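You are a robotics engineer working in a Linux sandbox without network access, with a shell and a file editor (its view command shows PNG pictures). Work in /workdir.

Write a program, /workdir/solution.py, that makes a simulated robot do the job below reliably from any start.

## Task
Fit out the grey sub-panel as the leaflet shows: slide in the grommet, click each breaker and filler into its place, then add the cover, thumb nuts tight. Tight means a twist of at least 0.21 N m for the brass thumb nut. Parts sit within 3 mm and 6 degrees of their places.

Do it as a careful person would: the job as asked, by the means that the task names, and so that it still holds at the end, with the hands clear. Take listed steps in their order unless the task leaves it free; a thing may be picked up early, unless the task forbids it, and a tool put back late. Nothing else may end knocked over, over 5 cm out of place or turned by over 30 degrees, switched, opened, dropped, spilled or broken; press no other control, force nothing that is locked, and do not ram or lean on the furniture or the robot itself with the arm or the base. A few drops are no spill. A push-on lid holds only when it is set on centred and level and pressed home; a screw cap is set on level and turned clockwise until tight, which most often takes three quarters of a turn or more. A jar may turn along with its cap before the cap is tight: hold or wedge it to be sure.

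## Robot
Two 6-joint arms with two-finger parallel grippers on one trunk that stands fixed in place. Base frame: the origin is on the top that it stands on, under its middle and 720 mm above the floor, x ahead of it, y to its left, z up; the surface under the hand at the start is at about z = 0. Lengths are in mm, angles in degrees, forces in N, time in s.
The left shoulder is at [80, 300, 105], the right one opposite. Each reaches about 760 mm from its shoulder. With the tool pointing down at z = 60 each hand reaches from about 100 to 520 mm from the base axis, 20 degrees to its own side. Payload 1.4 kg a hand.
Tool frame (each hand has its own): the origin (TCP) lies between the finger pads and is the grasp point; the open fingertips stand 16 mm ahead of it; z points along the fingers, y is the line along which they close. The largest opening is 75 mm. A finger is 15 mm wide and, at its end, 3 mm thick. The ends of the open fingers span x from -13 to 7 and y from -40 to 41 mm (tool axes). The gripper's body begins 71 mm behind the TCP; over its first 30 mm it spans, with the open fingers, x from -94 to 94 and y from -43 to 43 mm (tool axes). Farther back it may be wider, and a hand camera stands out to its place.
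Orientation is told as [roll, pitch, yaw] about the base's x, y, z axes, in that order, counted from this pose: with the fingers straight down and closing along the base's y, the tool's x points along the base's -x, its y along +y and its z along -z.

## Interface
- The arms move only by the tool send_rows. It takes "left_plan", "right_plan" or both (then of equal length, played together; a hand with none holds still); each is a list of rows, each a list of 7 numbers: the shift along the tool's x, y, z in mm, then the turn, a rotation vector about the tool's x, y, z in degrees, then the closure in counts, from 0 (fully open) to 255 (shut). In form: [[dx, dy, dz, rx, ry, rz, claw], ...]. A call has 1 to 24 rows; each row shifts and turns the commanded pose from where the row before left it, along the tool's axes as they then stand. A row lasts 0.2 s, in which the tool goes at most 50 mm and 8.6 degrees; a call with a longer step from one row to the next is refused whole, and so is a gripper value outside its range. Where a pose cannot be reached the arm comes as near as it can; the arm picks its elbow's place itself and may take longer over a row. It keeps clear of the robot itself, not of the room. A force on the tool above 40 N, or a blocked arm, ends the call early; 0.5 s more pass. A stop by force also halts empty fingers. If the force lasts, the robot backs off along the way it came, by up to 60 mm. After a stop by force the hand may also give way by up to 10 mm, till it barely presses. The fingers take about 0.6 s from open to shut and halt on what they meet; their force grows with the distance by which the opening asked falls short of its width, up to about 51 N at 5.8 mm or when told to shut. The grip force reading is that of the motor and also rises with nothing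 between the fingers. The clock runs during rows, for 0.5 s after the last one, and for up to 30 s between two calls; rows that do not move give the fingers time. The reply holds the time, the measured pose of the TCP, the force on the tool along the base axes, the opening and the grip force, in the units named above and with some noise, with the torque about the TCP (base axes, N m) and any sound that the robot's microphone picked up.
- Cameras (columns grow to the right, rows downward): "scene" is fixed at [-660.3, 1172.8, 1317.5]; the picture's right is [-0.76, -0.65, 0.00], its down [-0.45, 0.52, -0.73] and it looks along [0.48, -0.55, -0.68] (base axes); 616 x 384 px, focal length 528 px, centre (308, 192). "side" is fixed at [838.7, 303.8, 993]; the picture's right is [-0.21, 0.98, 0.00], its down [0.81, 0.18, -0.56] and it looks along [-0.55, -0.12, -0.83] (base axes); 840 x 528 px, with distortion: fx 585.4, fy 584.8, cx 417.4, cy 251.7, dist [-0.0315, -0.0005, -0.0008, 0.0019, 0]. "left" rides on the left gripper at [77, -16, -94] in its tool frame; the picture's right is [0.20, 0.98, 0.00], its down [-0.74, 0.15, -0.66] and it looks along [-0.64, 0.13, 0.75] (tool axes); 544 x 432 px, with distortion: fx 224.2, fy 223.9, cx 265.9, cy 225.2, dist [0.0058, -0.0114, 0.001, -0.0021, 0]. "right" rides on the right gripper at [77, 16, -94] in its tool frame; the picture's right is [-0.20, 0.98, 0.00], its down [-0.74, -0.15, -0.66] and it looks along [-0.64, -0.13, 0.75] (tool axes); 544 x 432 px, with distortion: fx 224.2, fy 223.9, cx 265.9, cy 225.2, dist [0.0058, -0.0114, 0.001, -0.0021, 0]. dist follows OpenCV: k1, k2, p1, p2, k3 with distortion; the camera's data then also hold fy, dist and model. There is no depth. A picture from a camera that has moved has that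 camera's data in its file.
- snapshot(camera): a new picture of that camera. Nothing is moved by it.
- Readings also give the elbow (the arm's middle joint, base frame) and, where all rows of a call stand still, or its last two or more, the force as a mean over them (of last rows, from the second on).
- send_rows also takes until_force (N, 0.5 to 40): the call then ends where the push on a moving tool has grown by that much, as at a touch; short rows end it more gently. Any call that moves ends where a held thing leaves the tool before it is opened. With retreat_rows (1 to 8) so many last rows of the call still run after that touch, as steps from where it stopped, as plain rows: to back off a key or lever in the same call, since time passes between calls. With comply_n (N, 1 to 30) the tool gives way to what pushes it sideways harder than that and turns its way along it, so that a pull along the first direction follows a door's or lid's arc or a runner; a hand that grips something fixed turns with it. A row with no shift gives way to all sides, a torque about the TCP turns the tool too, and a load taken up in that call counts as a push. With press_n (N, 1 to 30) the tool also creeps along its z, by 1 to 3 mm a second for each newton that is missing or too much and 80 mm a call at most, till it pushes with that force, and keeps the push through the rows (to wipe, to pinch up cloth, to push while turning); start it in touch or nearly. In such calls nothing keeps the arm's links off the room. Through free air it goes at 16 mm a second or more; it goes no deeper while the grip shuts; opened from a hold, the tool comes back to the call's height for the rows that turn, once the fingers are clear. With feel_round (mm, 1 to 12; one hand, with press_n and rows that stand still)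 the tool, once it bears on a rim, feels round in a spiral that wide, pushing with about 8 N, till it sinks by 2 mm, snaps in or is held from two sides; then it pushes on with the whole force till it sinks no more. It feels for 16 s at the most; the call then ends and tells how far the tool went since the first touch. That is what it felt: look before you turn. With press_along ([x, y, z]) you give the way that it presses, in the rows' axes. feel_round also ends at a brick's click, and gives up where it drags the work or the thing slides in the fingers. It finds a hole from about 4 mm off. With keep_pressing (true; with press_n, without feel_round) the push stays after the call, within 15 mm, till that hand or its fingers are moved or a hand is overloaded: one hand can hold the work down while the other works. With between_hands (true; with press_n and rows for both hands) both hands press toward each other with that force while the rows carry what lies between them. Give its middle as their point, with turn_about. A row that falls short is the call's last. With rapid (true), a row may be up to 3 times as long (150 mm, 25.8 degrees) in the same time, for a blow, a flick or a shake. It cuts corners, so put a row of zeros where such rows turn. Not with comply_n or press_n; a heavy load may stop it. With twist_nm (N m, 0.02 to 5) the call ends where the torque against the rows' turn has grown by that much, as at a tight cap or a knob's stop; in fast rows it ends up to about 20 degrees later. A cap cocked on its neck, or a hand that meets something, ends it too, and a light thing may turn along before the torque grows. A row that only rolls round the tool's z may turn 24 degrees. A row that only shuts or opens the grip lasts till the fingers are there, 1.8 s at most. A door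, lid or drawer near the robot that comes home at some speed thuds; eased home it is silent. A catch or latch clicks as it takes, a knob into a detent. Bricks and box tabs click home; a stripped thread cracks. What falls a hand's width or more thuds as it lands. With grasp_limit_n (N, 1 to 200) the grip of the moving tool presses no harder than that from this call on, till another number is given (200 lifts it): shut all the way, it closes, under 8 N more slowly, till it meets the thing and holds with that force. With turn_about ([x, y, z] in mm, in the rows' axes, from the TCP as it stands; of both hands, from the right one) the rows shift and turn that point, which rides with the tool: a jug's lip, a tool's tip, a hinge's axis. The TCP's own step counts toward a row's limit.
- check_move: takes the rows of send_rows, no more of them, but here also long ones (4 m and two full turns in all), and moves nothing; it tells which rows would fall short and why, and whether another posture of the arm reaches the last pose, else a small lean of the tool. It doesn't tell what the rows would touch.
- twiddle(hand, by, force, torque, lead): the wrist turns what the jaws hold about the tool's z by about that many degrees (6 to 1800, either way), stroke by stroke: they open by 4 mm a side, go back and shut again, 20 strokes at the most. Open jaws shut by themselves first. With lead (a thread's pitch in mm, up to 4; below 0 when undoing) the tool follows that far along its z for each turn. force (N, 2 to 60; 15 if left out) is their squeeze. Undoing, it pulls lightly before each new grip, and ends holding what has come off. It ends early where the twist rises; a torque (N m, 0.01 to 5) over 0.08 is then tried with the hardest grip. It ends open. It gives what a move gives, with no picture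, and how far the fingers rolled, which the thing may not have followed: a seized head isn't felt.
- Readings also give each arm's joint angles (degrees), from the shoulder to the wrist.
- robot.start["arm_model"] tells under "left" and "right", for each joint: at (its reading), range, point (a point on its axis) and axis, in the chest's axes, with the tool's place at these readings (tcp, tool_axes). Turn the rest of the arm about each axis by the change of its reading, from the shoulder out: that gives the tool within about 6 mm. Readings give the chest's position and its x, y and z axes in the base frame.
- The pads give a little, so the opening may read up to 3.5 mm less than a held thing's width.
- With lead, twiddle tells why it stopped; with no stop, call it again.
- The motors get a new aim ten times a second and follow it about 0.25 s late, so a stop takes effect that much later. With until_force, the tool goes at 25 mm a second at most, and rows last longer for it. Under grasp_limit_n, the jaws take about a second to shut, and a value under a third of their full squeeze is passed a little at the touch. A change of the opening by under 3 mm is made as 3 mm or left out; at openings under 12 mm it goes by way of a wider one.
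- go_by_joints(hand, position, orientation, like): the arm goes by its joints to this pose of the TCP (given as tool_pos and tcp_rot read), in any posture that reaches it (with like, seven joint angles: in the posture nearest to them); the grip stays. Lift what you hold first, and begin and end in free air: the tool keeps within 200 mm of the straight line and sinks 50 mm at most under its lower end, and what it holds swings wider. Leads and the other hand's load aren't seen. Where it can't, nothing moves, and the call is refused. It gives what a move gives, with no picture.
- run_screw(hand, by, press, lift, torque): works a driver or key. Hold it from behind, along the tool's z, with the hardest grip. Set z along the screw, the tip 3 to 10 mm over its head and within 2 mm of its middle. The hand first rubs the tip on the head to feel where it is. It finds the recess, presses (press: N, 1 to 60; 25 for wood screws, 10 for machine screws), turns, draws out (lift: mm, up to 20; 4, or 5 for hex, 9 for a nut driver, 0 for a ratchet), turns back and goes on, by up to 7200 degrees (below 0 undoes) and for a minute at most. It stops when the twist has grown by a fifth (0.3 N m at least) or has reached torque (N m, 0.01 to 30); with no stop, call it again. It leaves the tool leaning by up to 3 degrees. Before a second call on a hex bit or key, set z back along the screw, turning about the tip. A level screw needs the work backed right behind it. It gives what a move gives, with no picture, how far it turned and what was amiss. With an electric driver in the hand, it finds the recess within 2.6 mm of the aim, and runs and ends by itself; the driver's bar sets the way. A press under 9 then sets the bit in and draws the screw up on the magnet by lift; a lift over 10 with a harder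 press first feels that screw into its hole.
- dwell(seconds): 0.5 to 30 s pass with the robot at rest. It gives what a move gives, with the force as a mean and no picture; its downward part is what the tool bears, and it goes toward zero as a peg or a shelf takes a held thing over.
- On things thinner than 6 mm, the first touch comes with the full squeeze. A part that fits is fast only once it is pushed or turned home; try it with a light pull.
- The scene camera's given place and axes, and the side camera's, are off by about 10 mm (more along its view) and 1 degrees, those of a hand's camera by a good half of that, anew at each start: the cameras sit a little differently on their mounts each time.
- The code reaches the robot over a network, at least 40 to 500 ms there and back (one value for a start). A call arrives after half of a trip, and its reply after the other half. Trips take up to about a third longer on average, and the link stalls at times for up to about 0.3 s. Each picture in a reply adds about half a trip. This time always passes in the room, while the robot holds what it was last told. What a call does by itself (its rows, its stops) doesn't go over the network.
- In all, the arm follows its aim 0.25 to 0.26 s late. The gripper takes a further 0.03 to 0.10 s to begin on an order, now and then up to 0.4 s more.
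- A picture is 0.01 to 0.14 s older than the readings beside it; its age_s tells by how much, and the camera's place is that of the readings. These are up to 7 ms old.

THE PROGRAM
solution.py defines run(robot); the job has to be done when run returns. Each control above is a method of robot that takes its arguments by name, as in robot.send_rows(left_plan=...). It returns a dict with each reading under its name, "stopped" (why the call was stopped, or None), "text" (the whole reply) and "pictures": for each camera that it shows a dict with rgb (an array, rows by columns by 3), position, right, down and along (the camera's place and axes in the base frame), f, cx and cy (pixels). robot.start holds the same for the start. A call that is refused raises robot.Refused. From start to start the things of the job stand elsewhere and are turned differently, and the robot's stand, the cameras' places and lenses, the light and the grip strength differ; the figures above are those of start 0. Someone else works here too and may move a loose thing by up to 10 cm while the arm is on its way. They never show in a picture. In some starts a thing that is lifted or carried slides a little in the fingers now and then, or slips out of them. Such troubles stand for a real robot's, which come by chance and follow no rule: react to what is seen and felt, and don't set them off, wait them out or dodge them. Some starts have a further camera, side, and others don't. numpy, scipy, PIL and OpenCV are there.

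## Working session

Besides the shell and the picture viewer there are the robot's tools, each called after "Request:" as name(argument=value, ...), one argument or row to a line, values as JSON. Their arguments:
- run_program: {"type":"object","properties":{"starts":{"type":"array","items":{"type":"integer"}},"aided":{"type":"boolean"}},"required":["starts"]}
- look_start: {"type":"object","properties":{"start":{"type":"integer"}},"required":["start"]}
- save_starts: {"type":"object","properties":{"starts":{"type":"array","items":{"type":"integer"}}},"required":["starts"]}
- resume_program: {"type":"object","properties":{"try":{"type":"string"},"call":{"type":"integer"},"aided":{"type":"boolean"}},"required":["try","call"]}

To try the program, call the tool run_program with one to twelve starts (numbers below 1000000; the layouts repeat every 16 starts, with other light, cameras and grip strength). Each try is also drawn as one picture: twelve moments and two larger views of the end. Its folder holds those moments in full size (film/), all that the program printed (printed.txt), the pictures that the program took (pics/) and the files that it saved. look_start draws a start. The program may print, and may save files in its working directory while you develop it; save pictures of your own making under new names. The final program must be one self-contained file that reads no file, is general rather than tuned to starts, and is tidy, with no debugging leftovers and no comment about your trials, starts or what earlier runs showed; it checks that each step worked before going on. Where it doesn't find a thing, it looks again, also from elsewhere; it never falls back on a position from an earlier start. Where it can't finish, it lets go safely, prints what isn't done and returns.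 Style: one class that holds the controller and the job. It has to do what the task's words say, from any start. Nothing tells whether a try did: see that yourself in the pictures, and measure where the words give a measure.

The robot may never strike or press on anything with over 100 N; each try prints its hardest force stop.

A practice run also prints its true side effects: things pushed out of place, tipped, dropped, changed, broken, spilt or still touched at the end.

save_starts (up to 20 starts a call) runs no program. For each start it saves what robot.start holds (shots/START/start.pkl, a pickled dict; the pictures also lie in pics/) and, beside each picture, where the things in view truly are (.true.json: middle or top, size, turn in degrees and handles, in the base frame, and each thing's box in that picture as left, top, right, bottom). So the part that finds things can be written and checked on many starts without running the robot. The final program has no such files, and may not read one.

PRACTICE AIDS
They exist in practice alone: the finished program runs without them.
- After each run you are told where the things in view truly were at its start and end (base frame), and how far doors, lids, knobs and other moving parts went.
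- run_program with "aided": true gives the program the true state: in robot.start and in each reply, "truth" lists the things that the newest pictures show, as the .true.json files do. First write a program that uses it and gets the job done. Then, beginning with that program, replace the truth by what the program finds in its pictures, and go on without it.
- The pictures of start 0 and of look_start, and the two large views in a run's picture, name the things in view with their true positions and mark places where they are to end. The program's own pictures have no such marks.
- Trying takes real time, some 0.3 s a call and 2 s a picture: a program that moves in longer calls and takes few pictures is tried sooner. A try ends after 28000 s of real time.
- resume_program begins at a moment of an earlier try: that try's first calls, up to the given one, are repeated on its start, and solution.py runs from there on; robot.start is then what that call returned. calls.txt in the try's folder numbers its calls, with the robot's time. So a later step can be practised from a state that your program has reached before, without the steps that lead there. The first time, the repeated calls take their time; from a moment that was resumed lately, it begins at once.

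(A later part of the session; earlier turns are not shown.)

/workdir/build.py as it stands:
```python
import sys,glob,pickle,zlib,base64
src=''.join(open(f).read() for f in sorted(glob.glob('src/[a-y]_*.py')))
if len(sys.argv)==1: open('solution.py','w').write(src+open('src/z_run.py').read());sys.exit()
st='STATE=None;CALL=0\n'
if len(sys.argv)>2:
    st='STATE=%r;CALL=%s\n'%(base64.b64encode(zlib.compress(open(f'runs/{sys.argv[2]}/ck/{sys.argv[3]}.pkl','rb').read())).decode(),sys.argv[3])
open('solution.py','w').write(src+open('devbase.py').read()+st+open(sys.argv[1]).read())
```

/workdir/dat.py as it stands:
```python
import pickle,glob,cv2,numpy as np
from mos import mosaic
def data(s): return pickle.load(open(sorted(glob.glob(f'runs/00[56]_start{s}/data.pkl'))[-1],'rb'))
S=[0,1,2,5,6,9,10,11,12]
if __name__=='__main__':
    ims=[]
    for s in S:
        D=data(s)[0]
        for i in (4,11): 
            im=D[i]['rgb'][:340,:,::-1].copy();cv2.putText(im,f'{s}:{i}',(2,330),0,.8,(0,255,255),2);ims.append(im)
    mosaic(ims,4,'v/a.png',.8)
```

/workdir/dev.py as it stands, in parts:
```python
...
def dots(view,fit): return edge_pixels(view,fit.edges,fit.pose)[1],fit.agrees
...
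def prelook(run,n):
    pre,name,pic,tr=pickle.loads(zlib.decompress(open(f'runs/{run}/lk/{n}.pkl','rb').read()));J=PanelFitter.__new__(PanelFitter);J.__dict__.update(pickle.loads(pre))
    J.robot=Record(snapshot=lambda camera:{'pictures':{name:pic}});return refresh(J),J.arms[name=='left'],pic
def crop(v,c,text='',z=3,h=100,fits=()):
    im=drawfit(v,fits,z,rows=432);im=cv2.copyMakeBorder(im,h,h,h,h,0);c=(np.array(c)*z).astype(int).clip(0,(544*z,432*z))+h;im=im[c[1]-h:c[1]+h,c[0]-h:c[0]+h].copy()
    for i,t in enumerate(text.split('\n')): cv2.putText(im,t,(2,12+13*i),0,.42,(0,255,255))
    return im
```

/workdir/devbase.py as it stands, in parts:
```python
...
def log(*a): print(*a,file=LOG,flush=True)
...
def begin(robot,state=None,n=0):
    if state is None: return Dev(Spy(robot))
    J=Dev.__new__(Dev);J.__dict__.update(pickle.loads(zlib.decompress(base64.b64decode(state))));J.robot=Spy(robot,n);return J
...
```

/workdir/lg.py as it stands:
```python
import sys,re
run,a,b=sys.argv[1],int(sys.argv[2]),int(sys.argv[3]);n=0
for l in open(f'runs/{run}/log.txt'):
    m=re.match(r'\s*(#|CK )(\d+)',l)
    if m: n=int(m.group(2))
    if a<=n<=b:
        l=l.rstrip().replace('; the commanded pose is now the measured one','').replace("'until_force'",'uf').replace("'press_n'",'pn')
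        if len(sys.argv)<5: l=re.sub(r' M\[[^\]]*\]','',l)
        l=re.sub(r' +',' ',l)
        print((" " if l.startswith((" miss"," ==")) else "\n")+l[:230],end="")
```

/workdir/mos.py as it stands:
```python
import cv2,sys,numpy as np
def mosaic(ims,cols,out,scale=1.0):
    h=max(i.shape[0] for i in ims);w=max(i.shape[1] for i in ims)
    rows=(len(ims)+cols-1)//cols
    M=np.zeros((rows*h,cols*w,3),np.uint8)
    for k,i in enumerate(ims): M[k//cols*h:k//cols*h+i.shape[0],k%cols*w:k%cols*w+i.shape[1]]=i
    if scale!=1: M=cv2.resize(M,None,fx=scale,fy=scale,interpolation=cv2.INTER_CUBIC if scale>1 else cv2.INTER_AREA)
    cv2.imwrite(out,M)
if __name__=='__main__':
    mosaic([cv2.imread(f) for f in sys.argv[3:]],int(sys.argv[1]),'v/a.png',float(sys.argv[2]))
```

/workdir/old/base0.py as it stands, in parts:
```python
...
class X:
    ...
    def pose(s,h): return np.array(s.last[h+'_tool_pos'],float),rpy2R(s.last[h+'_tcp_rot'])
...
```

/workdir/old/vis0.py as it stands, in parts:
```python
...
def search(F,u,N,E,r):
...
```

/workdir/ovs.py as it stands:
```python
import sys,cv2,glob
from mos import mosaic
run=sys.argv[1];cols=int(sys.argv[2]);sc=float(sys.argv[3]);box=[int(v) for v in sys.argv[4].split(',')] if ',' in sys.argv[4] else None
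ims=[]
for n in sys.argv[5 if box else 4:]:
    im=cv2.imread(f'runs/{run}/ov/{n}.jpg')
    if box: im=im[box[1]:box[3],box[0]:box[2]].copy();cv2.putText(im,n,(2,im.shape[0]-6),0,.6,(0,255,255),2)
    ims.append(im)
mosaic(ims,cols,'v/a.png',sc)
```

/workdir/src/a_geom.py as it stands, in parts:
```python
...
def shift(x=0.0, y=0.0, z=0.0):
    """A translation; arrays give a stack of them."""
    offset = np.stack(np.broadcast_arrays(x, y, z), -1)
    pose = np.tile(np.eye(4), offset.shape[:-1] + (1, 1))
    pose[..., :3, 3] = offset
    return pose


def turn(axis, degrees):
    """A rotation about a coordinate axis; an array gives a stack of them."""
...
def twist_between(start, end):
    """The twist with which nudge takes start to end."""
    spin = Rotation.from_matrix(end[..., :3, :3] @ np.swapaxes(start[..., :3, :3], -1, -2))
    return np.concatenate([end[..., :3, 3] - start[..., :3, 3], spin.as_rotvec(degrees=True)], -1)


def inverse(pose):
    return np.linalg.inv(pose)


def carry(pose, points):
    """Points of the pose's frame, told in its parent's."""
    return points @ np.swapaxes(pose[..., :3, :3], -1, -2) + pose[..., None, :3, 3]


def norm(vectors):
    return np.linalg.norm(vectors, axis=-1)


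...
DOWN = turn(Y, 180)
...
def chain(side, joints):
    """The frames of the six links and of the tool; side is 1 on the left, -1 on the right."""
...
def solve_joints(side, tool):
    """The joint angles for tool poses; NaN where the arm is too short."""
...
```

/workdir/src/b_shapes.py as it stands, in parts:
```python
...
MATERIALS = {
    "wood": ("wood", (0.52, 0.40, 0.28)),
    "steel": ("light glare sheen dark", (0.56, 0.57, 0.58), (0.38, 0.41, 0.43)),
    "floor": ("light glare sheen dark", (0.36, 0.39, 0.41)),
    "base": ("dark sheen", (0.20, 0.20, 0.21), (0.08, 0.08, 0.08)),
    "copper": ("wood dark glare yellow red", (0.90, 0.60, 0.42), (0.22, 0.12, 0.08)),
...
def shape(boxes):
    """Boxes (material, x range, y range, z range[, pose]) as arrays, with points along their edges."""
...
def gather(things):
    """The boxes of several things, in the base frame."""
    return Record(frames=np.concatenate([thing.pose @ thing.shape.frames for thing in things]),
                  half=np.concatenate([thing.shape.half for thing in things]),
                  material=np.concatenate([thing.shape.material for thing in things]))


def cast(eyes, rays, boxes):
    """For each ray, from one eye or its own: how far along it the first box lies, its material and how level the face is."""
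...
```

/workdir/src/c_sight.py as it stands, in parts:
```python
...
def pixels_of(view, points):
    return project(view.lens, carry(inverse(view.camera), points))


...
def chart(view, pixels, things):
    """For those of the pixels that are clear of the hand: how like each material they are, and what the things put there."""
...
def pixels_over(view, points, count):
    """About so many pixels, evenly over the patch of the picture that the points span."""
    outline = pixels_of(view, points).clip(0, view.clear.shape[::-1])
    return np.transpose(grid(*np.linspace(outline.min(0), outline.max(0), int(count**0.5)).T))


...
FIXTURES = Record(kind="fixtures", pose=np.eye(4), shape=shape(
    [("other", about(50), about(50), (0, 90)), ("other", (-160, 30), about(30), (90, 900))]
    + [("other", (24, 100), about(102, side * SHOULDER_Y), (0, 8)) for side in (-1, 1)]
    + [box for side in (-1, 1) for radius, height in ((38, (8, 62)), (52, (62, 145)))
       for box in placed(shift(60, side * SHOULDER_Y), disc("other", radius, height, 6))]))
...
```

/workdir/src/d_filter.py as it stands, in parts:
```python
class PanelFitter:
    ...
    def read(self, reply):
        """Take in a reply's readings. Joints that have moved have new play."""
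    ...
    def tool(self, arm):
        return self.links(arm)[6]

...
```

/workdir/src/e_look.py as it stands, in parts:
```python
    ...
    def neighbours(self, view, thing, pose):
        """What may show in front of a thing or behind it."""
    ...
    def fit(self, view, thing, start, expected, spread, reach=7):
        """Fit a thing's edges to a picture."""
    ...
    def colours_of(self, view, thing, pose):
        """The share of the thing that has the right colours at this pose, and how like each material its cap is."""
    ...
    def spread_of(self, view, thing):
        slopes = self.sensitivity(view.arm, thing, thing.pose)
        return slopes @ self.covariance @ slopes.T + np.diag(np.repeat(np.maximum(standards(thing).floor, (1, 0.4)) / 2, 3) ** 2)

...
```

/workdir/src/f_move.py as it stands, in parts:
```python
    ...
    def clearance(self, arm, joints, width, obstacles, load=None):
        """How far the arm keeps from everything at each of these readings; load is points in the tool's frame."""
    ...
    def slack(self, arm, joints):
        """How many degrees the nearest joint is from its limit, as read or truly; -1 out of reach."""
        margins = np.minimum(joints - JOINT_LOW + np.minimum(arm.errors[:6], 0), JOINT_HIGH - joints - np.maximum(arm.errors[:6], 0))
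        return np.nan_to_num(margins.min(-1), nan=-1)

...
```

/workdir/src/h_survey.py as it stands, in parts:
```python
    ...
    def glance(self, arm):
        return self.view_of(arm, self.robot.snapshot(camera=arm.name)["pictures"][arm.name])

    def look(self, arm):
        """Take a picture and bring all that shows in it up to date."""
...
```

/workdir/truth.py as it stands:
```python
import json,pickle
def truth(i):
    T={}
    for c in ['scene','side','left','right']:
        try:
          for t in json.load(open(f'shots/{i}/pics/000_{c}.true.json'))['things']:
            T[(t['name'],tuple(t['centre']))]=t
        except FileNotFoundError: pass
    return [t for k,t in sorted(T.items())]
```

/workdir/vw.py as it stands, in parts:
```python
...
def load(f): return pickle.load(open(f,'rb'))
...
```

View /workdir/v/a.png

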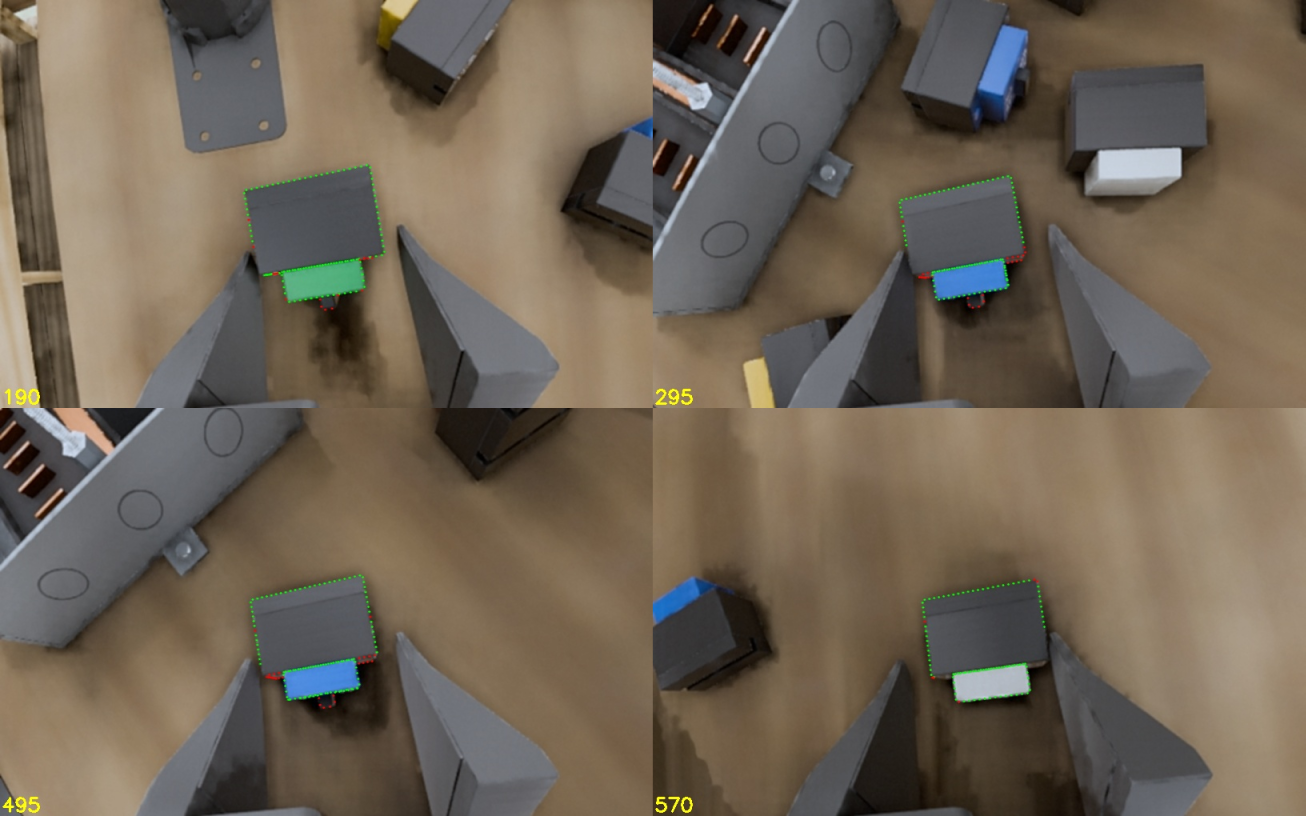

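```bash
cd /workdir; cat > t40.py <<'E'
from dev import *
import re
L={int(m.group(1)):l for l in open('runs/016_start1/log.txt') if (m:=re.match(r'\s*#(\d+) [rl] ',l))}
for n,calls in ((190,(189,191,192,193)),(295,(294,296,297)),(495,(494,496,497,498)),(570,(569,571,572,573))):
    J,arm,pic=prelook('016_start1',n);T=J.tool(arm)
    th=min(J.things,key=lambda t:norm(t.pose[:3,3]-T[:3,3]));print(n,th.kind,'joints',arm.joints,'err',arm.errors[:6]);print(' thing in tool',carry(inverse(T)@th.pose,np.array([[-29,0,26],[29,0,26]])).round(1).tolist(),'tcp z',T[2,3],'x axis',T[:3,0])
    print(' body corners z',carry(T,np.array([[-94,-43,-71],[-94,43,-71],[-53,-38,-39],[-63,40,-47.6],[-7,38,16],[-7,-38,16]]))[:,2])
    for c in calls:
        F,M=[np.array(eval(x)) for x in re.search(r'F(\[.*?\]) M(\[.*?\])',L[c]).groups()];F=F@T[:3,:3];M=M@T[:3,:3]*1000
        r=np.cross(F,M)/(F@F);print('   F',F,'r',r)
E
python3 t40.py
```

```text
190 green joints [-80.42  31.33  12.54  -4.35   4.47  -3.23] err [-1.3   0.56  0.5  -0.31  0.37 -2.35]
 thing in tool [[-0.5, -31.1, 23.3], [-1.0, 26.9, 24.7]] tcp z 43.84251493110568 x axis [-0.03  0.76  0.64]
 body corners z [36.56 38.6  38.62 40.6  28.   26.2 ]
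   F [ 2.83 -1.17 -7.2 ] r [-92.69  50.8  -44.62]
   F [  5.06  -1.94 -15.42] r [-99.47  60.21 -40.24]
   F [ 11.98  -3.32 -19.7 ] r [-86.74  55.08 -62.  ]
   F [ 13.98  -1.83 -23.98] r [-88.69  54.61 -55.88]
295 blue joints [-59.99  10.03  47.61 -48.44  43.06 -74.36] err [-1.29  0.57  0.27 -0.19  0.36 -2.33]
 thing in tool [[-1.9, -34.6, 22.5], [-1.1, 23.4, 23.5]] tcp z 29.67491586904651 x axis [0.55 0.44 0.7 ]
 body corners z [13.69 13.88 19.9  19.12 13.47 13.31]
   F [  3.23  -0.75 -12.16] r [-106.15    2.55  -28.34]
   F [  5.99  -0.38 -25.49] r [-101.89   -4.71  -23.88]
   F [  9.02  -4.61 -35.88] r [-99.52   6.15 -25.79]
495 blue joints [-53.28  25.15  27.36 -31.38  39.44 -57.23] err [-1.32  0.59  0.34 -0.22  0.36 -2.34]
 thing in tool [[0.7, -31.8, 24.8], [1.4, 26.2, 25.4]] tcp z 29.405700981458335 x axis [0.37 0.61 0.7 ]
 body corners z [13.74 13.67 19.85 18.86 13.08 13.14]
   F [  1.42  -1.23 -10.84] r [-89.91  20.54 -14.12]
   F [  4.35   0.23 -20.18] r [-94.73 -14.59 -20.58]
   F [  6.18  -1.36 -26.25] r [-97.47 -10.37 -22.42]
   F [  9.41  -1.84 -31.92] r [-99.73 -17.4  -28.38]
570 white joints [ -0.97  21.35  32.5  -52.56 -45.54  90.74] err [-1.33  0.59  0.34 -0.23  0.35 -2.33]
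 thing in tool [[-1.3, -24.5, 23.5], [-1.7, 33.4, 22.7]] tcp z 29.755630965041586 x axis [-0.05 -0.71  0.71]
 body corners z [14.03 13.63 20.22 18.91 13.3  13.65]
   F [ 1.57 -0.55 -8.16] r [-95.84  49.42 -21.81]
   F [  4.68  -0.2  -15.66] r [-97.43  60.02 -29.87]
   F [  6.51  -2.56 -26.51] r [-98.34  66.34 -30.57]
   F [  9.83  -0.63 -33.8 ] r [-97.83  54.1  -29.45]
```

```bash
cd /workdir; cat > t41.py <<'E'
from dev import *
import re
for run in sorted(glob.glob('runs/01[3-6]*')):
    run=run[5:];T=open(f'runs/{run}/log.txt').read()
    for m in re.finditer(r"#(\d+) ([rl]) \d+ \{'until_force': 20\} t\d+ F(\[.*?\]) M(\[.*?\]).*\n\s*miss (\[.*?\])\n\s*#(\d+) look.*\n((?:.*\n){1,8})",T):
        n=int(m.group(6))
        try: J,arm,pic=prelook(run,n)
        except Exception as e: continue
        t=J.tool(arm)
        if t[2,2]<-.85: continue
        F=np.array(eval(m.group(3)));M=np.array(eval(m.group(4)))*1000;Fs=[norm(np.array(eval(f))) for f in re.findall(r'F(\[.*?\])',m.group(7))][:3]
        zs=carry(t,np.array([[-94,-43,-71],[-94,43,-71],[96,0,-104],[0,0,0]]))[:,2]
        print(run,n,arm.name[0],'xz %.2f'%t[2,0],'z',zs.round(0),'F %.0f'%norm(F),np.round(Fs),'miss',m.group(5)[:18],'r',(np.cross(F,M)/(F@F)@t[:3,:3]).round() if norm(F)>5 else '')
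E
python3 t41.py
```

```text
016_start0 132 l xz -0.71 z [150. 150.  39.  34.] F 1 [2. 0. 1.] miss [-0.7  1.1 -0.4  0 r 
016_start0 195 l xz 0.70 z [ 14.  15. 171.  30.] F 6 [ 9. 12. 16.] miss [-4.  -5.9  8.3 -0 r [-66. -42.  -9.]
016_start0 245 r xz -0.70 z [138. 138.  28.  21.] F 2 [0. 1. 1.] miss [-1.5 -0.5 -0.1 -0 r 
016_start0 307 r xz -0.71 z [138. 138.  27.  21.] F 4 [2. 1. 3.] miss [ 0.2 -0.1 -0.4 -0 r 
016_start1 190 r xz 0.64 z [ 37.  39. 185.  44.] F 8 [16. 23. 28.] miss [ 1.7 -6.2  9.2 -1 r [-93.  51. -45.]
016_start1 213 r xz 0.71 z [ 16.  16. 173.  32.] F 1 [1. 1. 3.] miss [-0.7  0.7 -2.2  0 r 
016_start1 295 r xz 0.70 z [ 14.  14. 171.  30.] F 13 [26. 37.  6.] miss [-1.3 -7.9  8.2 -0 r [-106.    3.  -28.]
016_start1 307 r xz -0.71 z [140. 140.  29.  23.] F 1 [0. 1. 2.] miss [ 1.6  1.2  1.8 -0 r 
016_start1 396 r xz -0.71 z [139. 139.  28.  23.] F 1 [1. 1. 1.] miss [-0.4 -0.5  1.2 -0 r 
016_start1 439 r xz -0.71 z [139. 139.  26.  22.] F 1 [1. 1. 1.] miss [ 1.1  1.1  0.4  0 r 
016_start1 495 r xz 0.70 z [ 14.  14. 171.  29.] F 11 [21. 27. 33.] miss [-2.6 -9.3  7.9 -0 r [-90.  21. -14.]
016_start1 510 r xz 0.67 z [ 15.  15. 167.  26.] F 4 [11. 14. 16.] miss [ 0.2 -2.5  3.5  0 r 
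016_start1 570 r xz 0.71 z [ 14.  14. 171.  30.] F 8 [16. 27. 35.] miss [ 4.6  5.7  8.3  0 r [-96.  49. -22.]
016_start1 585 r xz 0.67 z [ 15.  15. 167.  25.] F 5 [ 9.  9. 13.] miss [ 2.2 -1.5  3.1 -0 r [-111.  -54.  -51.]
016_start10 134 l xz -0.67 z [149. 149.  47.  34.] F 1 [1. 0. 2.] miss [-0.4  1.  -1.1  0 r 
016_start10 194 r xz -0.70 z [136. 136.  26.  20.] F 1 [2. 2. 1.] miss [-0.8 -0.9 -1.8 -0 r 
016_start10 285 r xz -0.70 z [138. 138.  28.  22.] F 1 [1. 1. 1.] miss [-0.9  0.8  0.  -0 r 
016_start10 451 r xz -0.70 z [139. 138.  28.  22.] F 2 [1. 1. 1.] miss [-2.5  3.4  0.5 -0 r 
016_start10 698 r xz -0.71 z [140. 140.  29.  23.] F 1 [1. 1. 2.] miss [ 0.1  0.7  1.9  0 r 
016_start10 864 l xz -0.71 z [139. 140.  27.  23.] F 1 [5. 1. 1.] miss [ 1.5  1.2  1.2  0 r 
016_start10 1031 r xz 0.70 z [ 14.  15. 171.  30.] F 8 [20. 27. 32.] miss [ 6.6  1.3  8.5 -0 r [-103.  -43.  -18.]
016_start10 1281 l xz -0.70 z [136. 136.  26.  19.] F 1 [1. 0. 2.] miss [-1.7  0.4 -2.1  0 r 
016_start10 1883 l xz 0.66 z [ 14.  15. 165.  24.] F 3 [ 8. 11. 14.] miss [-0.5  1.9  1.9  0 r 
016_start5 113 r xz -0.71 z [150. 149.  39.  33.] F 1 [1. 1. 3.] miss [-1.7  0.2 -1.   0 r 
016_start5 169 r xz -0.71 z [138. 138.  27.  21.] F 3 [1. 2. 2.] miss [ 0.6  0.5 -0.3  0 r 
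016_start5 209 r xz 0.67 z [ 14.  14. 166.  24.] F 3 [ 7. 11. 13.] miss [-0.9 -0.9  2.5 -0 r 
016_start5 253 r xz -0.71 z [138. 138.  27.  21.] F 1 [1. 1. 2.] miss [-1.1  0.2 -0.   0 r 
016_start5 295 r xz -0.70 z [137. 136.  26.  20.] F 1 [1. 1. 1.] miss [-0.9  0.7 -1.7  0 r 
016_start5 346 r xz -0.71 z [140. 140.  28.  23.] F 1 [1. 1. 1.] miss [ 0.2 -1.3  2.  -0 r 
016_start5 400 r xz 0.70 z [ 14.  13. 171.  29.] F 10 [21. 29. 36.] miss [-4.2 -5.8  7.8 -0 r [-100.   10.  -17.]
016_start5 458 r xz -0.70 z [140. 140.  30.  24.] F 3 [1. 2. 1.] miss [ 0.2 -0.2  2.1 -0 r 
016_start5 514 r xz 0.69 z [ 14.  14. 169.  28.] F 9 [18. 25. 30.] miss [-3.3 -5.8  6.1 -1 r [-103.  -44.  -18.]
016_start5 572 r xz 0.71 z [ 17.  16. 174.  33.] F 0 [1. 1. 3.] miss [-0.3 -0.4 -1.4  0 r 
```

```bash
cd /workdir; grep "ERR\|TAKE\|SHOVE" runs/016_start0/log.txt | cut -c1-140 | sed -n 8,24p; grep -n "look.*whi[0-9]*:0.[5-9][0-9]/[0-9.]*!" runs/016_start*/log.txt | cut -c1-170 | head -20
```

```text
TAKE blue69 right tilt 45 w 58 at [ 543. -174.   12.   90.    0. -104.] -> [328. -98.   0.   0.   0.  70.] last False cost 20
TAKE blue79 left tilt 8 w 58 at [330. -96.   0.   0.   0.  70.] -> [343. 123.  14.   0.   0.  -1.] last True cost 11
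TAKE yellow24 left tilt 60 w 58 at [ 406.  -69.   12.   90.    0. -161.] -> [395. -83.  12.  90.   0. -98.] last False cost 25
TAKE yellow80 right tilt 45 w 58 at [397. -84.  12.  90.   0. -98.] -> [ 259.  -76.    0.    0.    0. -163.] last False cost 17
TAKE yellow81 left tilt 0 w 58 at [ 259.  -75.    0.    0.    0. -164.] -> [343.  97.  14.   0.   0. 179.] last True cost 9
TAKE white22 right tilt 48 w 58 at [ 152. -110.   12.   90.   -0.  -51.] -> [ 121. -119.    0.    0.    0. -112.] last False cost 21
ERR the white is not where it was
TAKE white22 right tilt 48 w 58 at [ 152. -110.   12.   90.   -0.  -51.] -> [ 194.  -64.    0.    0.    0. -127.] last False cost 25
ERR the white is not where it was
TAKE white22 right tilt 48 w 58 at [ 152. -110.   12.   90.   -0.  -51.] -> [ 174.  -87.    0.    0.    0. -131.] last False cost 29
ERR the white is not where it was
TAKE white22 right tilt 90 w 58 at [ 152. -110.   12.   90.   -0.  -51.] -> [ 171. -112.   12.   90.    0.  -88.] last False cost 28
TAKE white85 right tilt 45 w 58 at [ 172. -112.   12.   90.   -0.  -89.] -> [184. -87.   0.   0.   0. 108.] last False cost 20
ERR no clear way for the right arm
TAKE white85 right tilt 45 w 58 at [ 172. -112.   12.   90.   -0.  -89.] -> [ 139. -104.    0.    0.    0. -161.] last False cost 20
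ERR the white is not where it was
ERR the right arm cannot reach
runs/016_start0/log.txt:526:  #349 look r pan1:0.76/1.5 whi22:0.74/1.0! yel3:0.90/0.6 whi62:0.92/1.6 blu21:0.81/0.3 whi82:0.21/6.8!
runs/016_start0/log.txt:538:  #355 look r pan1:0.76/1.1 whi22:0.75/1.0! yel3:0.93/0.7 whi62:0.99/1.5 blu21:0.83/0.3 whi83:0.25/5.1!
runs/016_start0/log.txt:550:  #361 look r pan1:0.74/0.4 whi22:0.71/0.7! yel3:0.90/0.4 whi62:0.98/1.2 blu21:0.85/0.4 whi84:0.22/4.0!
runs/016_start0/log.txt:593:  #384 look r pan1:0.70/2.3 yel3:0.80/1.0 whi85:0.69/0.8! whi62:0.84/1.1 red63:0.86/0.9
runs/016_start1/log.txt:655:  #439 look r whi21:0.85/1.3!
```

```bash
cd /workdir; cat > t42.py <<'E'
from dev import *
from mos import mosaic
ims=[]
for run,n,num in (('016_start0',349,22),('016_start0',355,22),('016_start0',384,85),('016_start1',439,21)):
    J,arm,pic=prelook(run,n);v=J.glance(arm);t=[t for t in J.things if t.number==num][0]
    f=J.fit(v,t,t.pose,t.pose,J.spread_of(v,t));m,cap=J.colours_of(v,t,f.pose)
    print(n,'share %.2f support %.2f match %.2f surprise %.1f bright %.2f'%(f.share,f.support,m,f.surprise,v.brightness))
    c=pixels_of(v,carry(t.pose,t.shape.middle[None]))[0];ims.append(crop(v,c,str(n),3,150,[dots(v,f)]))
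    patch = chart(v, pixels_over(v, carry(f.pose, t.shape.corners), 700), J.neighbours(v, t, f.pose))
    depth, material, _ = cast(v.camera[:3, 3], patch.rays, gather([Record(shape=t.shape, pose=f.pose)]));sh=depth<patch.depth
    for mm in set(material[sh]):
        k=sh&(material==mm);c=patch.colour[k];ft=np.c_[np.log((c[:,0]+.03)/(v.brightness+.03)),c[:,1:]/(c[:,:1]+.05)];print('  ',list(MATERIALS)[mm],k.sum(),patch.likeness[k,mm].mean().round(2),np.percentile(ft,[20,50,80],axis=0).T.round(2).tolist())
mosaic(ims,4,'v/a.png',1)
E
python3 t42.py
```

```text
349 share 0.76 support 0.66 match 0.51 surprise 1.8 bright 0.46
   white 267 0.22 [[-0.41, -0.24, 0.02], [0.02, 0.08, 0.09], [-0.0, 0.0, 0.01]]
   body 202 0.89 [[-2.12, -0.06, 0.07], [-0.06, -0.01, 0.18], [-0.02, -0.01, 0.0]]
355 share 0.75 support 0.61 match 0.51 surprise 1.2 bright 0.43
   white 267 0.21 [[-0.42, -0.24, -0.04], [0.03, 0.08, 0.1], [-0.0, 0.0, 0.01]]
   body 202 0.91 [[-2.12, -0.09, 0.05], [-0.06, -0.01, 0.18], [-0.02, -0.01, -0.0]]
384 share 0.69 support 0.61 match 0.49 surprise 0.7 bright 0.39
   white 274 0.16 [[-0.6, -0.33, -0.23], [0.04, 0.06, 0.08], [-0.0, 0.01, 0.01]]
   body 195 0.95 [[-2.2, -0.63, -0.1], [-0.04, 0.05, 0.14], [-0.02, -0.01, 0.0]]
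439 share 0.85 support 0.72 match 0.55 surprise 2.2 bright 0.36
   white 328 0.42 [[-0.19, 0.0, 0.08], [0.05, 0.06, 0.06], [0.0, 0.01, 0.01]]
   body 137 0.86 [[-2.03, -1.69, -0.46], [0.05, 0.13, 0.2], [-0.01, -0.01, 0.01]]
```

View /workdir/v/a.png

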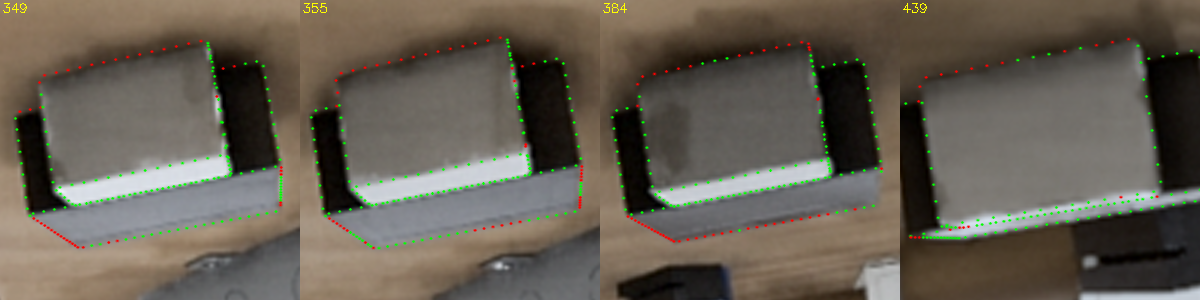

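```bash
cd /workdir; grep "ERR" runs/016_start10/log.txt | sort | uniq -c; grep -h "slipped\|leaves\|left the" runs/01[2-6]*/log.txt | cut -c1-260 | head; python3 lg.py 016_start10 208 226 | cut -c1-200; python3 - <<'E'
import re
for r in ('0','1','5','10'):
    T=open(f'/workdir/runs/016_start{r}/log.txt').read();print(r,[(m.group(1),float(m.group(2))) for m in re.finditer(r'#(\d+) look.*LOAD \w+ \S+ \[\s*(-?[\d.]+)',T) if abs(float(m.group(2)))>2.5])
E
python3 ovs.py 016_start10 2 0.8 $(ls runs/016_start10/ov | sed 's/.jpg//' | sort -n | awk '$1>217' | head -4)
```

```text
     12 ERR the left hand has met something
      1 ERR the white has slipped out of the fingers
      1 ERR the yellow has slipped out of the fingers
  #217 l 11  t472 F[0.1, 0.3, -0.5] M[0.01, -0.02, -0.02] w0.0 heard: thud stopped in row 11 (left hand): the held thing left the tool; the commanded pose is now the measured one
ERR the yellow has slipped out of the fingers
  #1816 l 13  t3829 F[1.5, 1.1, 1.6] M[-0.03, 0.04, 0.06] w0.0 stops so far: 6, the hardest at 46 N stopped in row 7 (left hand): the held thing left the tool; the commanded pose is now the measured one
ERR the white has slipped out of the fingers

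 #208 r 5 t454 F[0.6, -0.5, -0.5] w75.1
 #209 l 20 t459 F[0.1, 0.4, 0.9] w74.5
 #210 look l pan2:0.69/0.6 yel81:0.92/1.4 blu9:0.81/0.7 yel3:0.93/0.4
 #211 l 2 t461 F[-0.4, -0.1, 0.3] w74.5  miss [-0.4 0.3 0.4 -0. -0. -0. ]
 #212 l 5 {uf: 20} t463 F[-0.3, 0.2, 0.5] w74.5  miss [ 0.7 0.1 -0.2 -0. -0. -0.1]
 #213 look l yel81:0.79/1.6
 #214 l 2 t465 F[-0.2, 1.2, 0.0] w74.5  miss [-0.2 -0.1 -0.6 0.4 0.3 0.1]
 #215 l 3 t467 F[-1.2, 0.1, 0.0] w57.5
 #216 l 5 t468 F[0.5, -0.6, -1.3] w57.5  miss [-0.3 0.2 -3.1 0.1 0.2 0. ]
 #217 l 11 t472 F[0.1, 0.3, -0.5] w0.0 heard: thud stopped in row 11 (left hand): the held thing left the tool
ERR the yellow has slipped out of the fingers
CK 217 tidy t472 cpu 58
CK 217 advance 2 yellow missing ['yellow'] t472 cpu 58
 #218 l 7 t475 F[0.5, 0.3, -0.1] w75.1
 #219 look l pan2:0.52/0.6 blu40:0.63/0.2 whi36:0.99/0.3 lea37:1.00/2.0
 #220 l 9 t479 F[-0.5, -0.6, -0.7] w75.1
 #221 look l pan2:0.56/0.4 blu40:0.78/0.3 lea37:0.99/2.8 whi36:0.96/0.4
 #222 l 11 t484 F[-0.1, -1.9, 0.9] w75.1
 #223 look l pan2:0.60/0.3 blu40:0.79/0.2 whi36:0.88/0.3 lea37:1.00/1.8
 #224 l 4 t487 F[-0.9, -0.8, -0.1] w75.1
 #225 look l pan2:0.68/0.5 blu40:0.70/0.2 lea37:1.00/2.0
 #226 l 4 t490 F[-0.7, 0.8, 0.2] w75.1
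0 []
1 [('113', -3.3)]
5 []
10 [('872', -4.1)]
```

View /workdir/v/a.png

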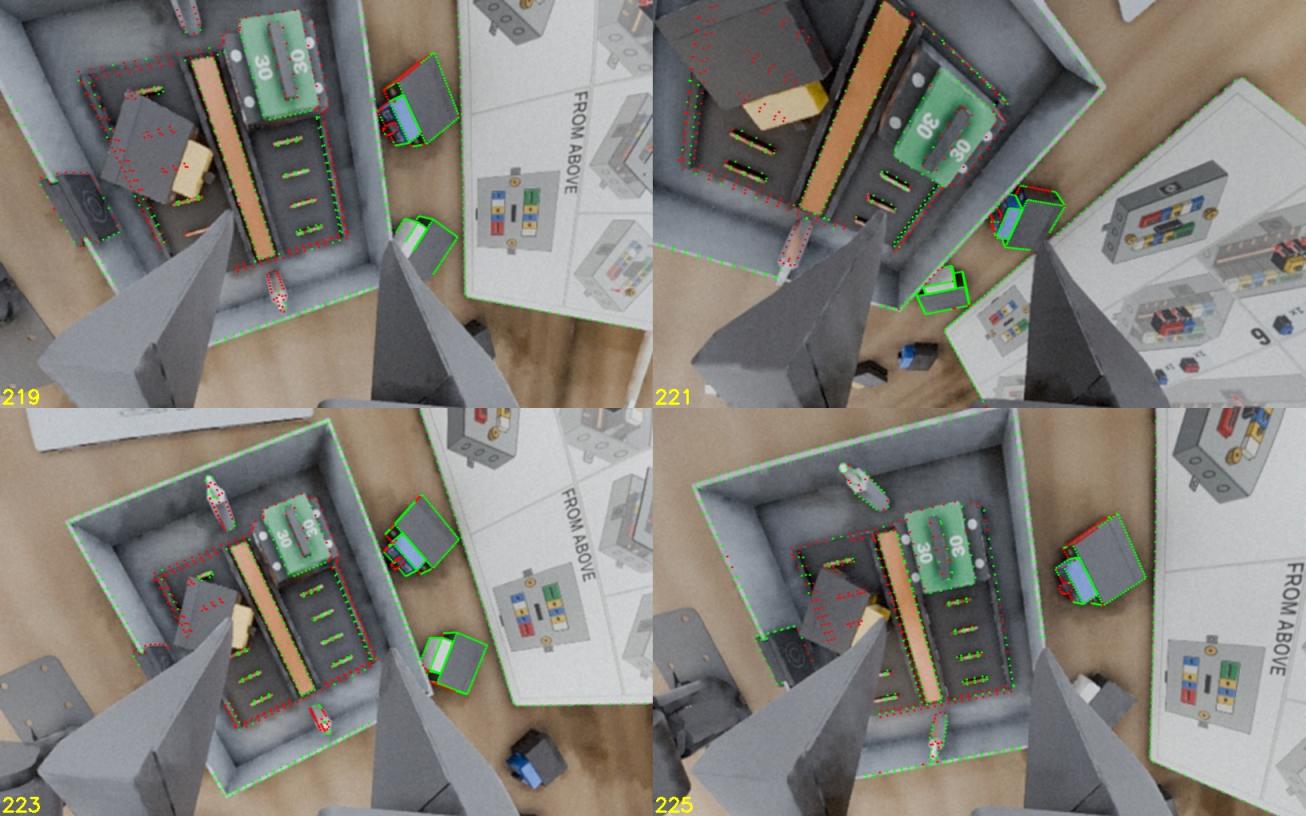

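```bash
cd /workdir; cat > solution.py <<'E'
def run(robot):
    rows=[[0,0,8,0,0,0,0]]*4+[[0]*7]
    print(robot.start['right_tool_pos'],robot.start['right_tcp_rot'],robot.start['right_joint angles'])
    print(robot.check_move(right_plan=rows)['text'][:600])
    r=robot.send_rows(right_plan=rows,until_force=20)
    print(r['stopped'],[l for l in r['text'].split('\n') if not l.startswith(('left','chest','truth'))])
E
```

```text
(no output)
```

Request:
resume_program(
  try="016_start1",
  call=351,
)

```text
start 1: the program ran to its end; ended at 637 s after 2 calls; force stops 1, the hardest at 48 N; side effects: none; picture: runs/017_start1/film.png
truly, at the start (base frame, mm): black cable grommet middle [187.0, -5.0, 17.0], turned 16.0 degrees; grey panel cover middle [364.0, 133.0, 13.0], turned 0.0 degrees; green double breaker middle [109.0, -474.0, 25.0], turned -87.0 degrees; yellow single breaker middle [180.0, -615.0, 12.0], turned -44.0 degrees; blue single breaker middle [530.0, -519.0, 12.0], turned -75.0 degrees; yellow single breaker middle [463.0, -88.0, 12.0], turned -42.0 degrees; white blank filler middle [389.0, -442.0, 12.0], turned 29.0 degrees; blue single breaker middle [288.0, -458.0, 12.0], turned 59.0 degrees; white blank filler middle [457.0, -632.0, 12.0], turned -178.0 degrees; yellow single breaker middle [186.0, -356.0, 12.0], turned 137.0 degrees; blue single breaker middle [386.0, -352.0, 12.0], turned -81.0 degrees; red double breaker middle [480.0, -357.0, 25.0], turned 85.0 degrees; brass thumb nut middle [369.0, -17.0, 9.0], turned 24.0 degrees; brass thumb nut middle [189.0, 302.0, 9.0], turned -76.0 degrees
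truly, at the end (base frame, mm): black cable grommet middle [189.0, -161.0, 39.0], turned -90.0 degrees; grey panel cover middle [364.0, 133.0, 13.0], turned 0.0 degrees; green double breaker middle [339.0, -109.0, 45.0], turned -91.0 degrees; yellow single breaker middle [340.0, -147.0, 45.0], turned 90.0 degrees; blue single breaker middle [530.0, -519.0, 12.0], turned -75.0 degrees; yellow single breaker middle [463.0, -88.0, 12.0], turned -42.0 degrees; white blank filler middle [389.0, -442.0, 12.0], turned 29.0 degrees; blue single breaker middle [340.0, -173.0, 45.0], turned 90.0 degrees; white blank filler middle [457.0, -632.0, 12.0], turned -178.0 degrees; yellow single breaker middle [186.0, -356.0, 12.0], turned 137.0 degrees; blue single breaker middle [386.0, -352.0, 12.0], turned -81.0 degrees; red double breaker middle [480.0, -357.0, 25.0], turned 85.0 degrees; brass thumb nut middle [369.0, -17.0, 9.0], turned 24.0 degrees; brass thumb nut middle [189.0, 302.0, 9.0], turned -76.0 degrees
[182.8, -354.7, 60.1] [-0.3, -1.0, -130.6] [-41.7, -32.2, 0.0, 142.1, 70.3, 91.0, 88.9]
right hand would fall short: row 1, 2, 3, 4 (row 1: the arm would meet the robot's body; short by 8.0 mm and 0.0 degrees; no clear posture reaches the last pose from here; it does with the tool turned by [10.0, 11.0, 0.0] degrees about the base axes)
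None ['time_s: 637.0', 'right_tool_pos: [182.8, -354.7, 60.0]', 'right_tcp_rot: [-0.3, -1.0, -130.6]', 'right_contact_force: [0.2, 0.2, -0.3]', 'right_moment: [0.03, 0.04, 0.02]', 'right_grip_width: 75.0', 'right_grasp_force: 0.2', 'right_joint angles: [-41.7, -32.2, 0.0, 142.1, 70.3, 91.0, 88.9]', 'right_elbow: [-29.8, -220.0, 328.1]', "right hand out of reach, approached as far as the arm can: row 1 (row 1: the arm would meet the robot's body; short by 8.0 mm and 0.0 degrees)", "right joints allow a turn about the tool's z of: [0.0, -100.0]", 'stops so far: 1, the hardest at 48 N']
```

```bash
cd /workdir; cat > x5.py <<'E'
def run(robot):
    J=begin(robot);arm=J.arms[0];rng=np.random.default_rng(1);out=[];now=chain(arm.side,arm.joints)[6]
    while len(out)<900:
        r,a,z=rng.uniform((70,-150,10),(260,150,140));T=shift(60+r*np.cos(np.radians(a)),-300+r*np.sin(np.radians(a)),z)@turn(X,rng.normal()*15)@turn(Y,rng.normal()*15)@turn(Z,rng.uniform(0,360))@DOWN
        q=solve_joints(arm.side,T)
        if J.slack(arm,q)<1: continue
        c=J.clearance(arm,q[None],75,[FIXTURES])[0]
        if c<-5: continue
        row=twist_between(np.eye(4),inverse(now)@T)
        try: t=robot.check_move(right_plan=[[*map(float,row),0]])['text']
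        except robot.Refused as e: t='REF '+str(e)
        out.append((q,c,t))
    pickle.dump(out,open('probe.pkl','wb'))
E
python3 build.py x5.py
```

```text
(no output)
```

Request:
run_program(
  starts=[1],
  aided=true,
)

```text
start 1: the program ran to its end; ended at 62 s after 900 calls; force stops 0; side effects: none; picture: runs/018_start1/film.png
truly, at the start (base frame, mm): black cable grommet middle [187.0, -5.0, 17.0], turned 16.0 degrees; grey panel cover middle [364.0, 133.0, 13.0], turned 0.0 degrees; green double breaker middle [109.0, -474.0, 25.0], turned -87.0 degrees; yellow single breaker middle [180.0, -615.0, 12.0], turned -44.0 degrees; blue single breaker middle [530.0, -519.0, 12.0], turned -75.0 degrees; yellow single breaker middle [463.0, -88.0, 12.0], turned -42.0 degrees; white blank filler middle [389.0, -442.0, 12.0], turned 29.0 degrees; blue single breaker middle [288.0, -458.0, 12.0], turned 59.0 degrees; white blank filler middle [457.0, -632.0, 12.0], turned -178.0 degrees; yellow single breaker middle [186.0, -356.0, 12.0], turned 137.0 degrees; blue single breaker middle [386.0, -352.0, 12.0], turned -81.0 degrees; red double breaker middle [480.0, -357.0, 25.0], turned 85.0 degrees; brass thumb nut middle [369.0, -17.0, 9.0], turned 24.0 degrees; brass thumb nut middle [189.0, 302.0, 9.0], turned -76.0 degrees
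truly, at the end (base frame, mm): black cable grommet middle [187.0, -5.0, 17.0], turned 16.0 degrees; grey panel cover middle [364.0, 133.0, 13.0], turned 0.0 degrees; green double breaker middle [109.0, -474.0, 25.0], turned -87.0 degrees; yellow single breaker middle [180.0, -615.0, 12.0], turned -44.0 degrees; blue single breaker middle [530.0, -519.0, 12.0], turned -75.0 degrees; yellow single breaker middle [463.0, -88.0, 12.0], turned -42.0 degrees; white blank filler middle [389.0, -442.0, 12.0], turned 29.0 degrees; blue single breaker middle [288.0, -458.0, 12.0], turned 59.0 degrees; white blank filler middle [457.0, -632.0, 12.0], turned -178.0 degrees; yellow single breaker middle [186.0, -356.0, 12.0], turned 137.0 degrees; blue single breaker middle [386.0, -352.0, 12.0], turned -81.0 degrees; red double breaker middle [480.0, -357.0, 25.0], turned 85.0 degrees; brass thumb nut middle [369.0, -17.0, 9.0], turned 24.0 degrees; brass thumb nut middle [189.0, 302.0, 9.0], turned -76.0 degrees
```

```bash
cd /workdir; cat > t43.py <<'E'
from dev import *
import re,collections
D=pickle.load(open('runs/018_start1/probe.pkl','rb'))
C=collections.Counter(re.sub(r'-?[\d.]+','N',t)[:200] for q,c,t in D)
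for k,v in C.most_common(): print(v,k)
q=np.array([d[0] for d in D]);c=np.array([d[1] for d in D]);bad=np.array(['body' in d[2] or 'meet' in d[2] for d in D])
for j in range(6): print(j,np.percentile(q[bad,j],[0,10,50,90,100]),np.percentile(q[~bad,j],[0,10,50,90,100]))
L=chain(-1,q);el=L[:,2,:3,3]
import PIL.Image,PIL.ImageDraw
im=np.full((500,1400,3),255,np.uint8)
for b,e,qq,cc in zip(bad,el,q,c):
    col=(0,0,255) if b else (0,160,0)
    cv2.circle(im,(int(250+1.5*e[0]),int(250-1.5*(e[1]+300))),2,col,-1);cv2.circle(im,(int(800+4*qq[1]),int(250-3*qq[2])),2,col,-1);cv2.circle(im,(int(1200+4*cc),int(250-1.5*qq[0])),2,col,-1)
cv2.imwrite('v/a.png',im)
E
python3 t43.py
```

```text
593 every row is in reach
153 right hand would fall short: row N (row N: the arm would meet the robot's body; short by N mm and N degrees; another posture of the arm reaches the last pose)
65 right hand would fall short: row N (row N: joint N at its end (N is at the shoulder); short by N mm and N degrees; another posture of the arm reaches the last pose)
50 right hand would fall short: row N (row N: the arm would meet the robot's body; short by N mm and N degrees; no clear posture reaches the last pose from here; it does with the tool turned by [N, N, N]
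22 right hand would fall short: row N (row N: the arm would meet the robot's body; short by N mm and N degrees; no clear posture reaches the last pose from here)
10 right hand would fall short: row N (row N: joint N at its end (N is at the shoulder); short by N mm and N degrees; no clear posture reaches the last pose from here; it does with the tool turned by [N,
4 right hand would fall short: row N (row N: joint N, N at its end (N is at the shoulder); short by N mm and N degrees; another posture of the arm reaches the last pose)
3 right hand would fall short: row N (row N: joint N at its end (N is at the shoulder); short by N mm and N degrees; no clear posture reaches the last pose from here)
0 [-138.53  -66.69   68.41  130.34  141.94] [-142.52 -118.91  -36.98   46.99  141.77]
1 [-61.27 -39.52 -20.66   0.07  31.63] [-58.59 -33.06 -10.27   9.85  31.88]
2 [ 7.98 27.69 45.38 58.87 71.66] [ 4.83 18.58 36.03 50.03 70.08]
3 [-65.88 -39.68 -22.98  -9.91  -5.75] [-62.99 -39.34 -20.66  -9.41  -5.54]
4 [-36.75 -17.92   0.13  16.8   32.8 ] [-47.16 -17.74  -1.18  17.35  45.87]
5 [-112.11  -84.59  -17.38   85.24  112.68] [-112.69  -81.26    5.63   83.85  112.72]
```

View /workdir/v/a.png

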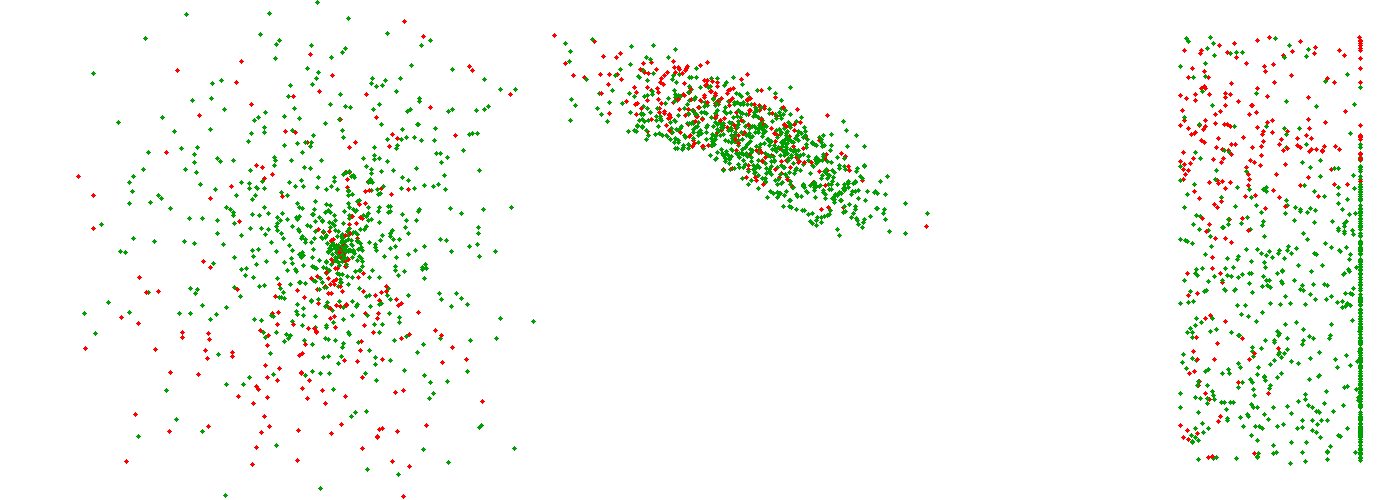

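```bash
cd /workdir; cat > t43.py <<'E'
from dev import *
D=pickle.load(open('runs/018_start1/probe.pkl','rb'))
q=np.array([d[0] for d in D]);c=np.array([d[1] for d in D]);bad=np.array(['no clear posture' in d[2] for d in D])
L=chain(-1,q);el=L[:,2,:3,3];cam=carry(L[:,6],np.array([[88,16,-94.]]))[:,0];back=carry(L[:,6],np.array([[-80,0,-70.]]))[:,0];wr=L[:,5,:3,3]
im=np.full((420,1600,3),255,np.uint8)
for k,P in enumerate((L[:,6,:3,3],wr,cam,back)):
    cv2.circle(im,(200+400*k,210),int(52*.7),(0,0,0),1)
    for b,e in zip(bad,P): cv2.circle(im,(int(200+400*k+.7*(e[0]-60)),int(210-.7*(e[1]+300))),2,(0,0,255) if b else (0,190,0),-1)
cv2.imwrite('v/a.png',im)
print(np.histogram(c[bad],[-5,0,5,10,15,20,30,39.9,41])[0],np.histogram(c[~bad],[-5,0,5,10,15,20,30,39.9,41])[0])
for i in np.flatnonzero(bad&(c>15))[:14]: print(q[i].round(),c[i].round(),L[i,6,:3,3].round(),wr[i].round(),el[i].round())
E
python3 t43.py
```

```text
[31 26 14 11  3  0  0  0] [ 61  53  60  59  71 120 100 291]
[-66. -24.  52. -27.  -0.  52.] 20.0 [  80. -431.   46.] [ 125. -443.  212.] [  24. -221.  346.]
[-96. -20.  51. -31.  -5. -60.] 17.0 [  68. -451.   36.] [  43. -471.  205.] [  67. -232.  354.]
[ 77. -48.  59. -30.  -6. -86.] 16.0 [  70. -144.   64.] [  83. -201.  225.] [  21. -470.  283.]
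```

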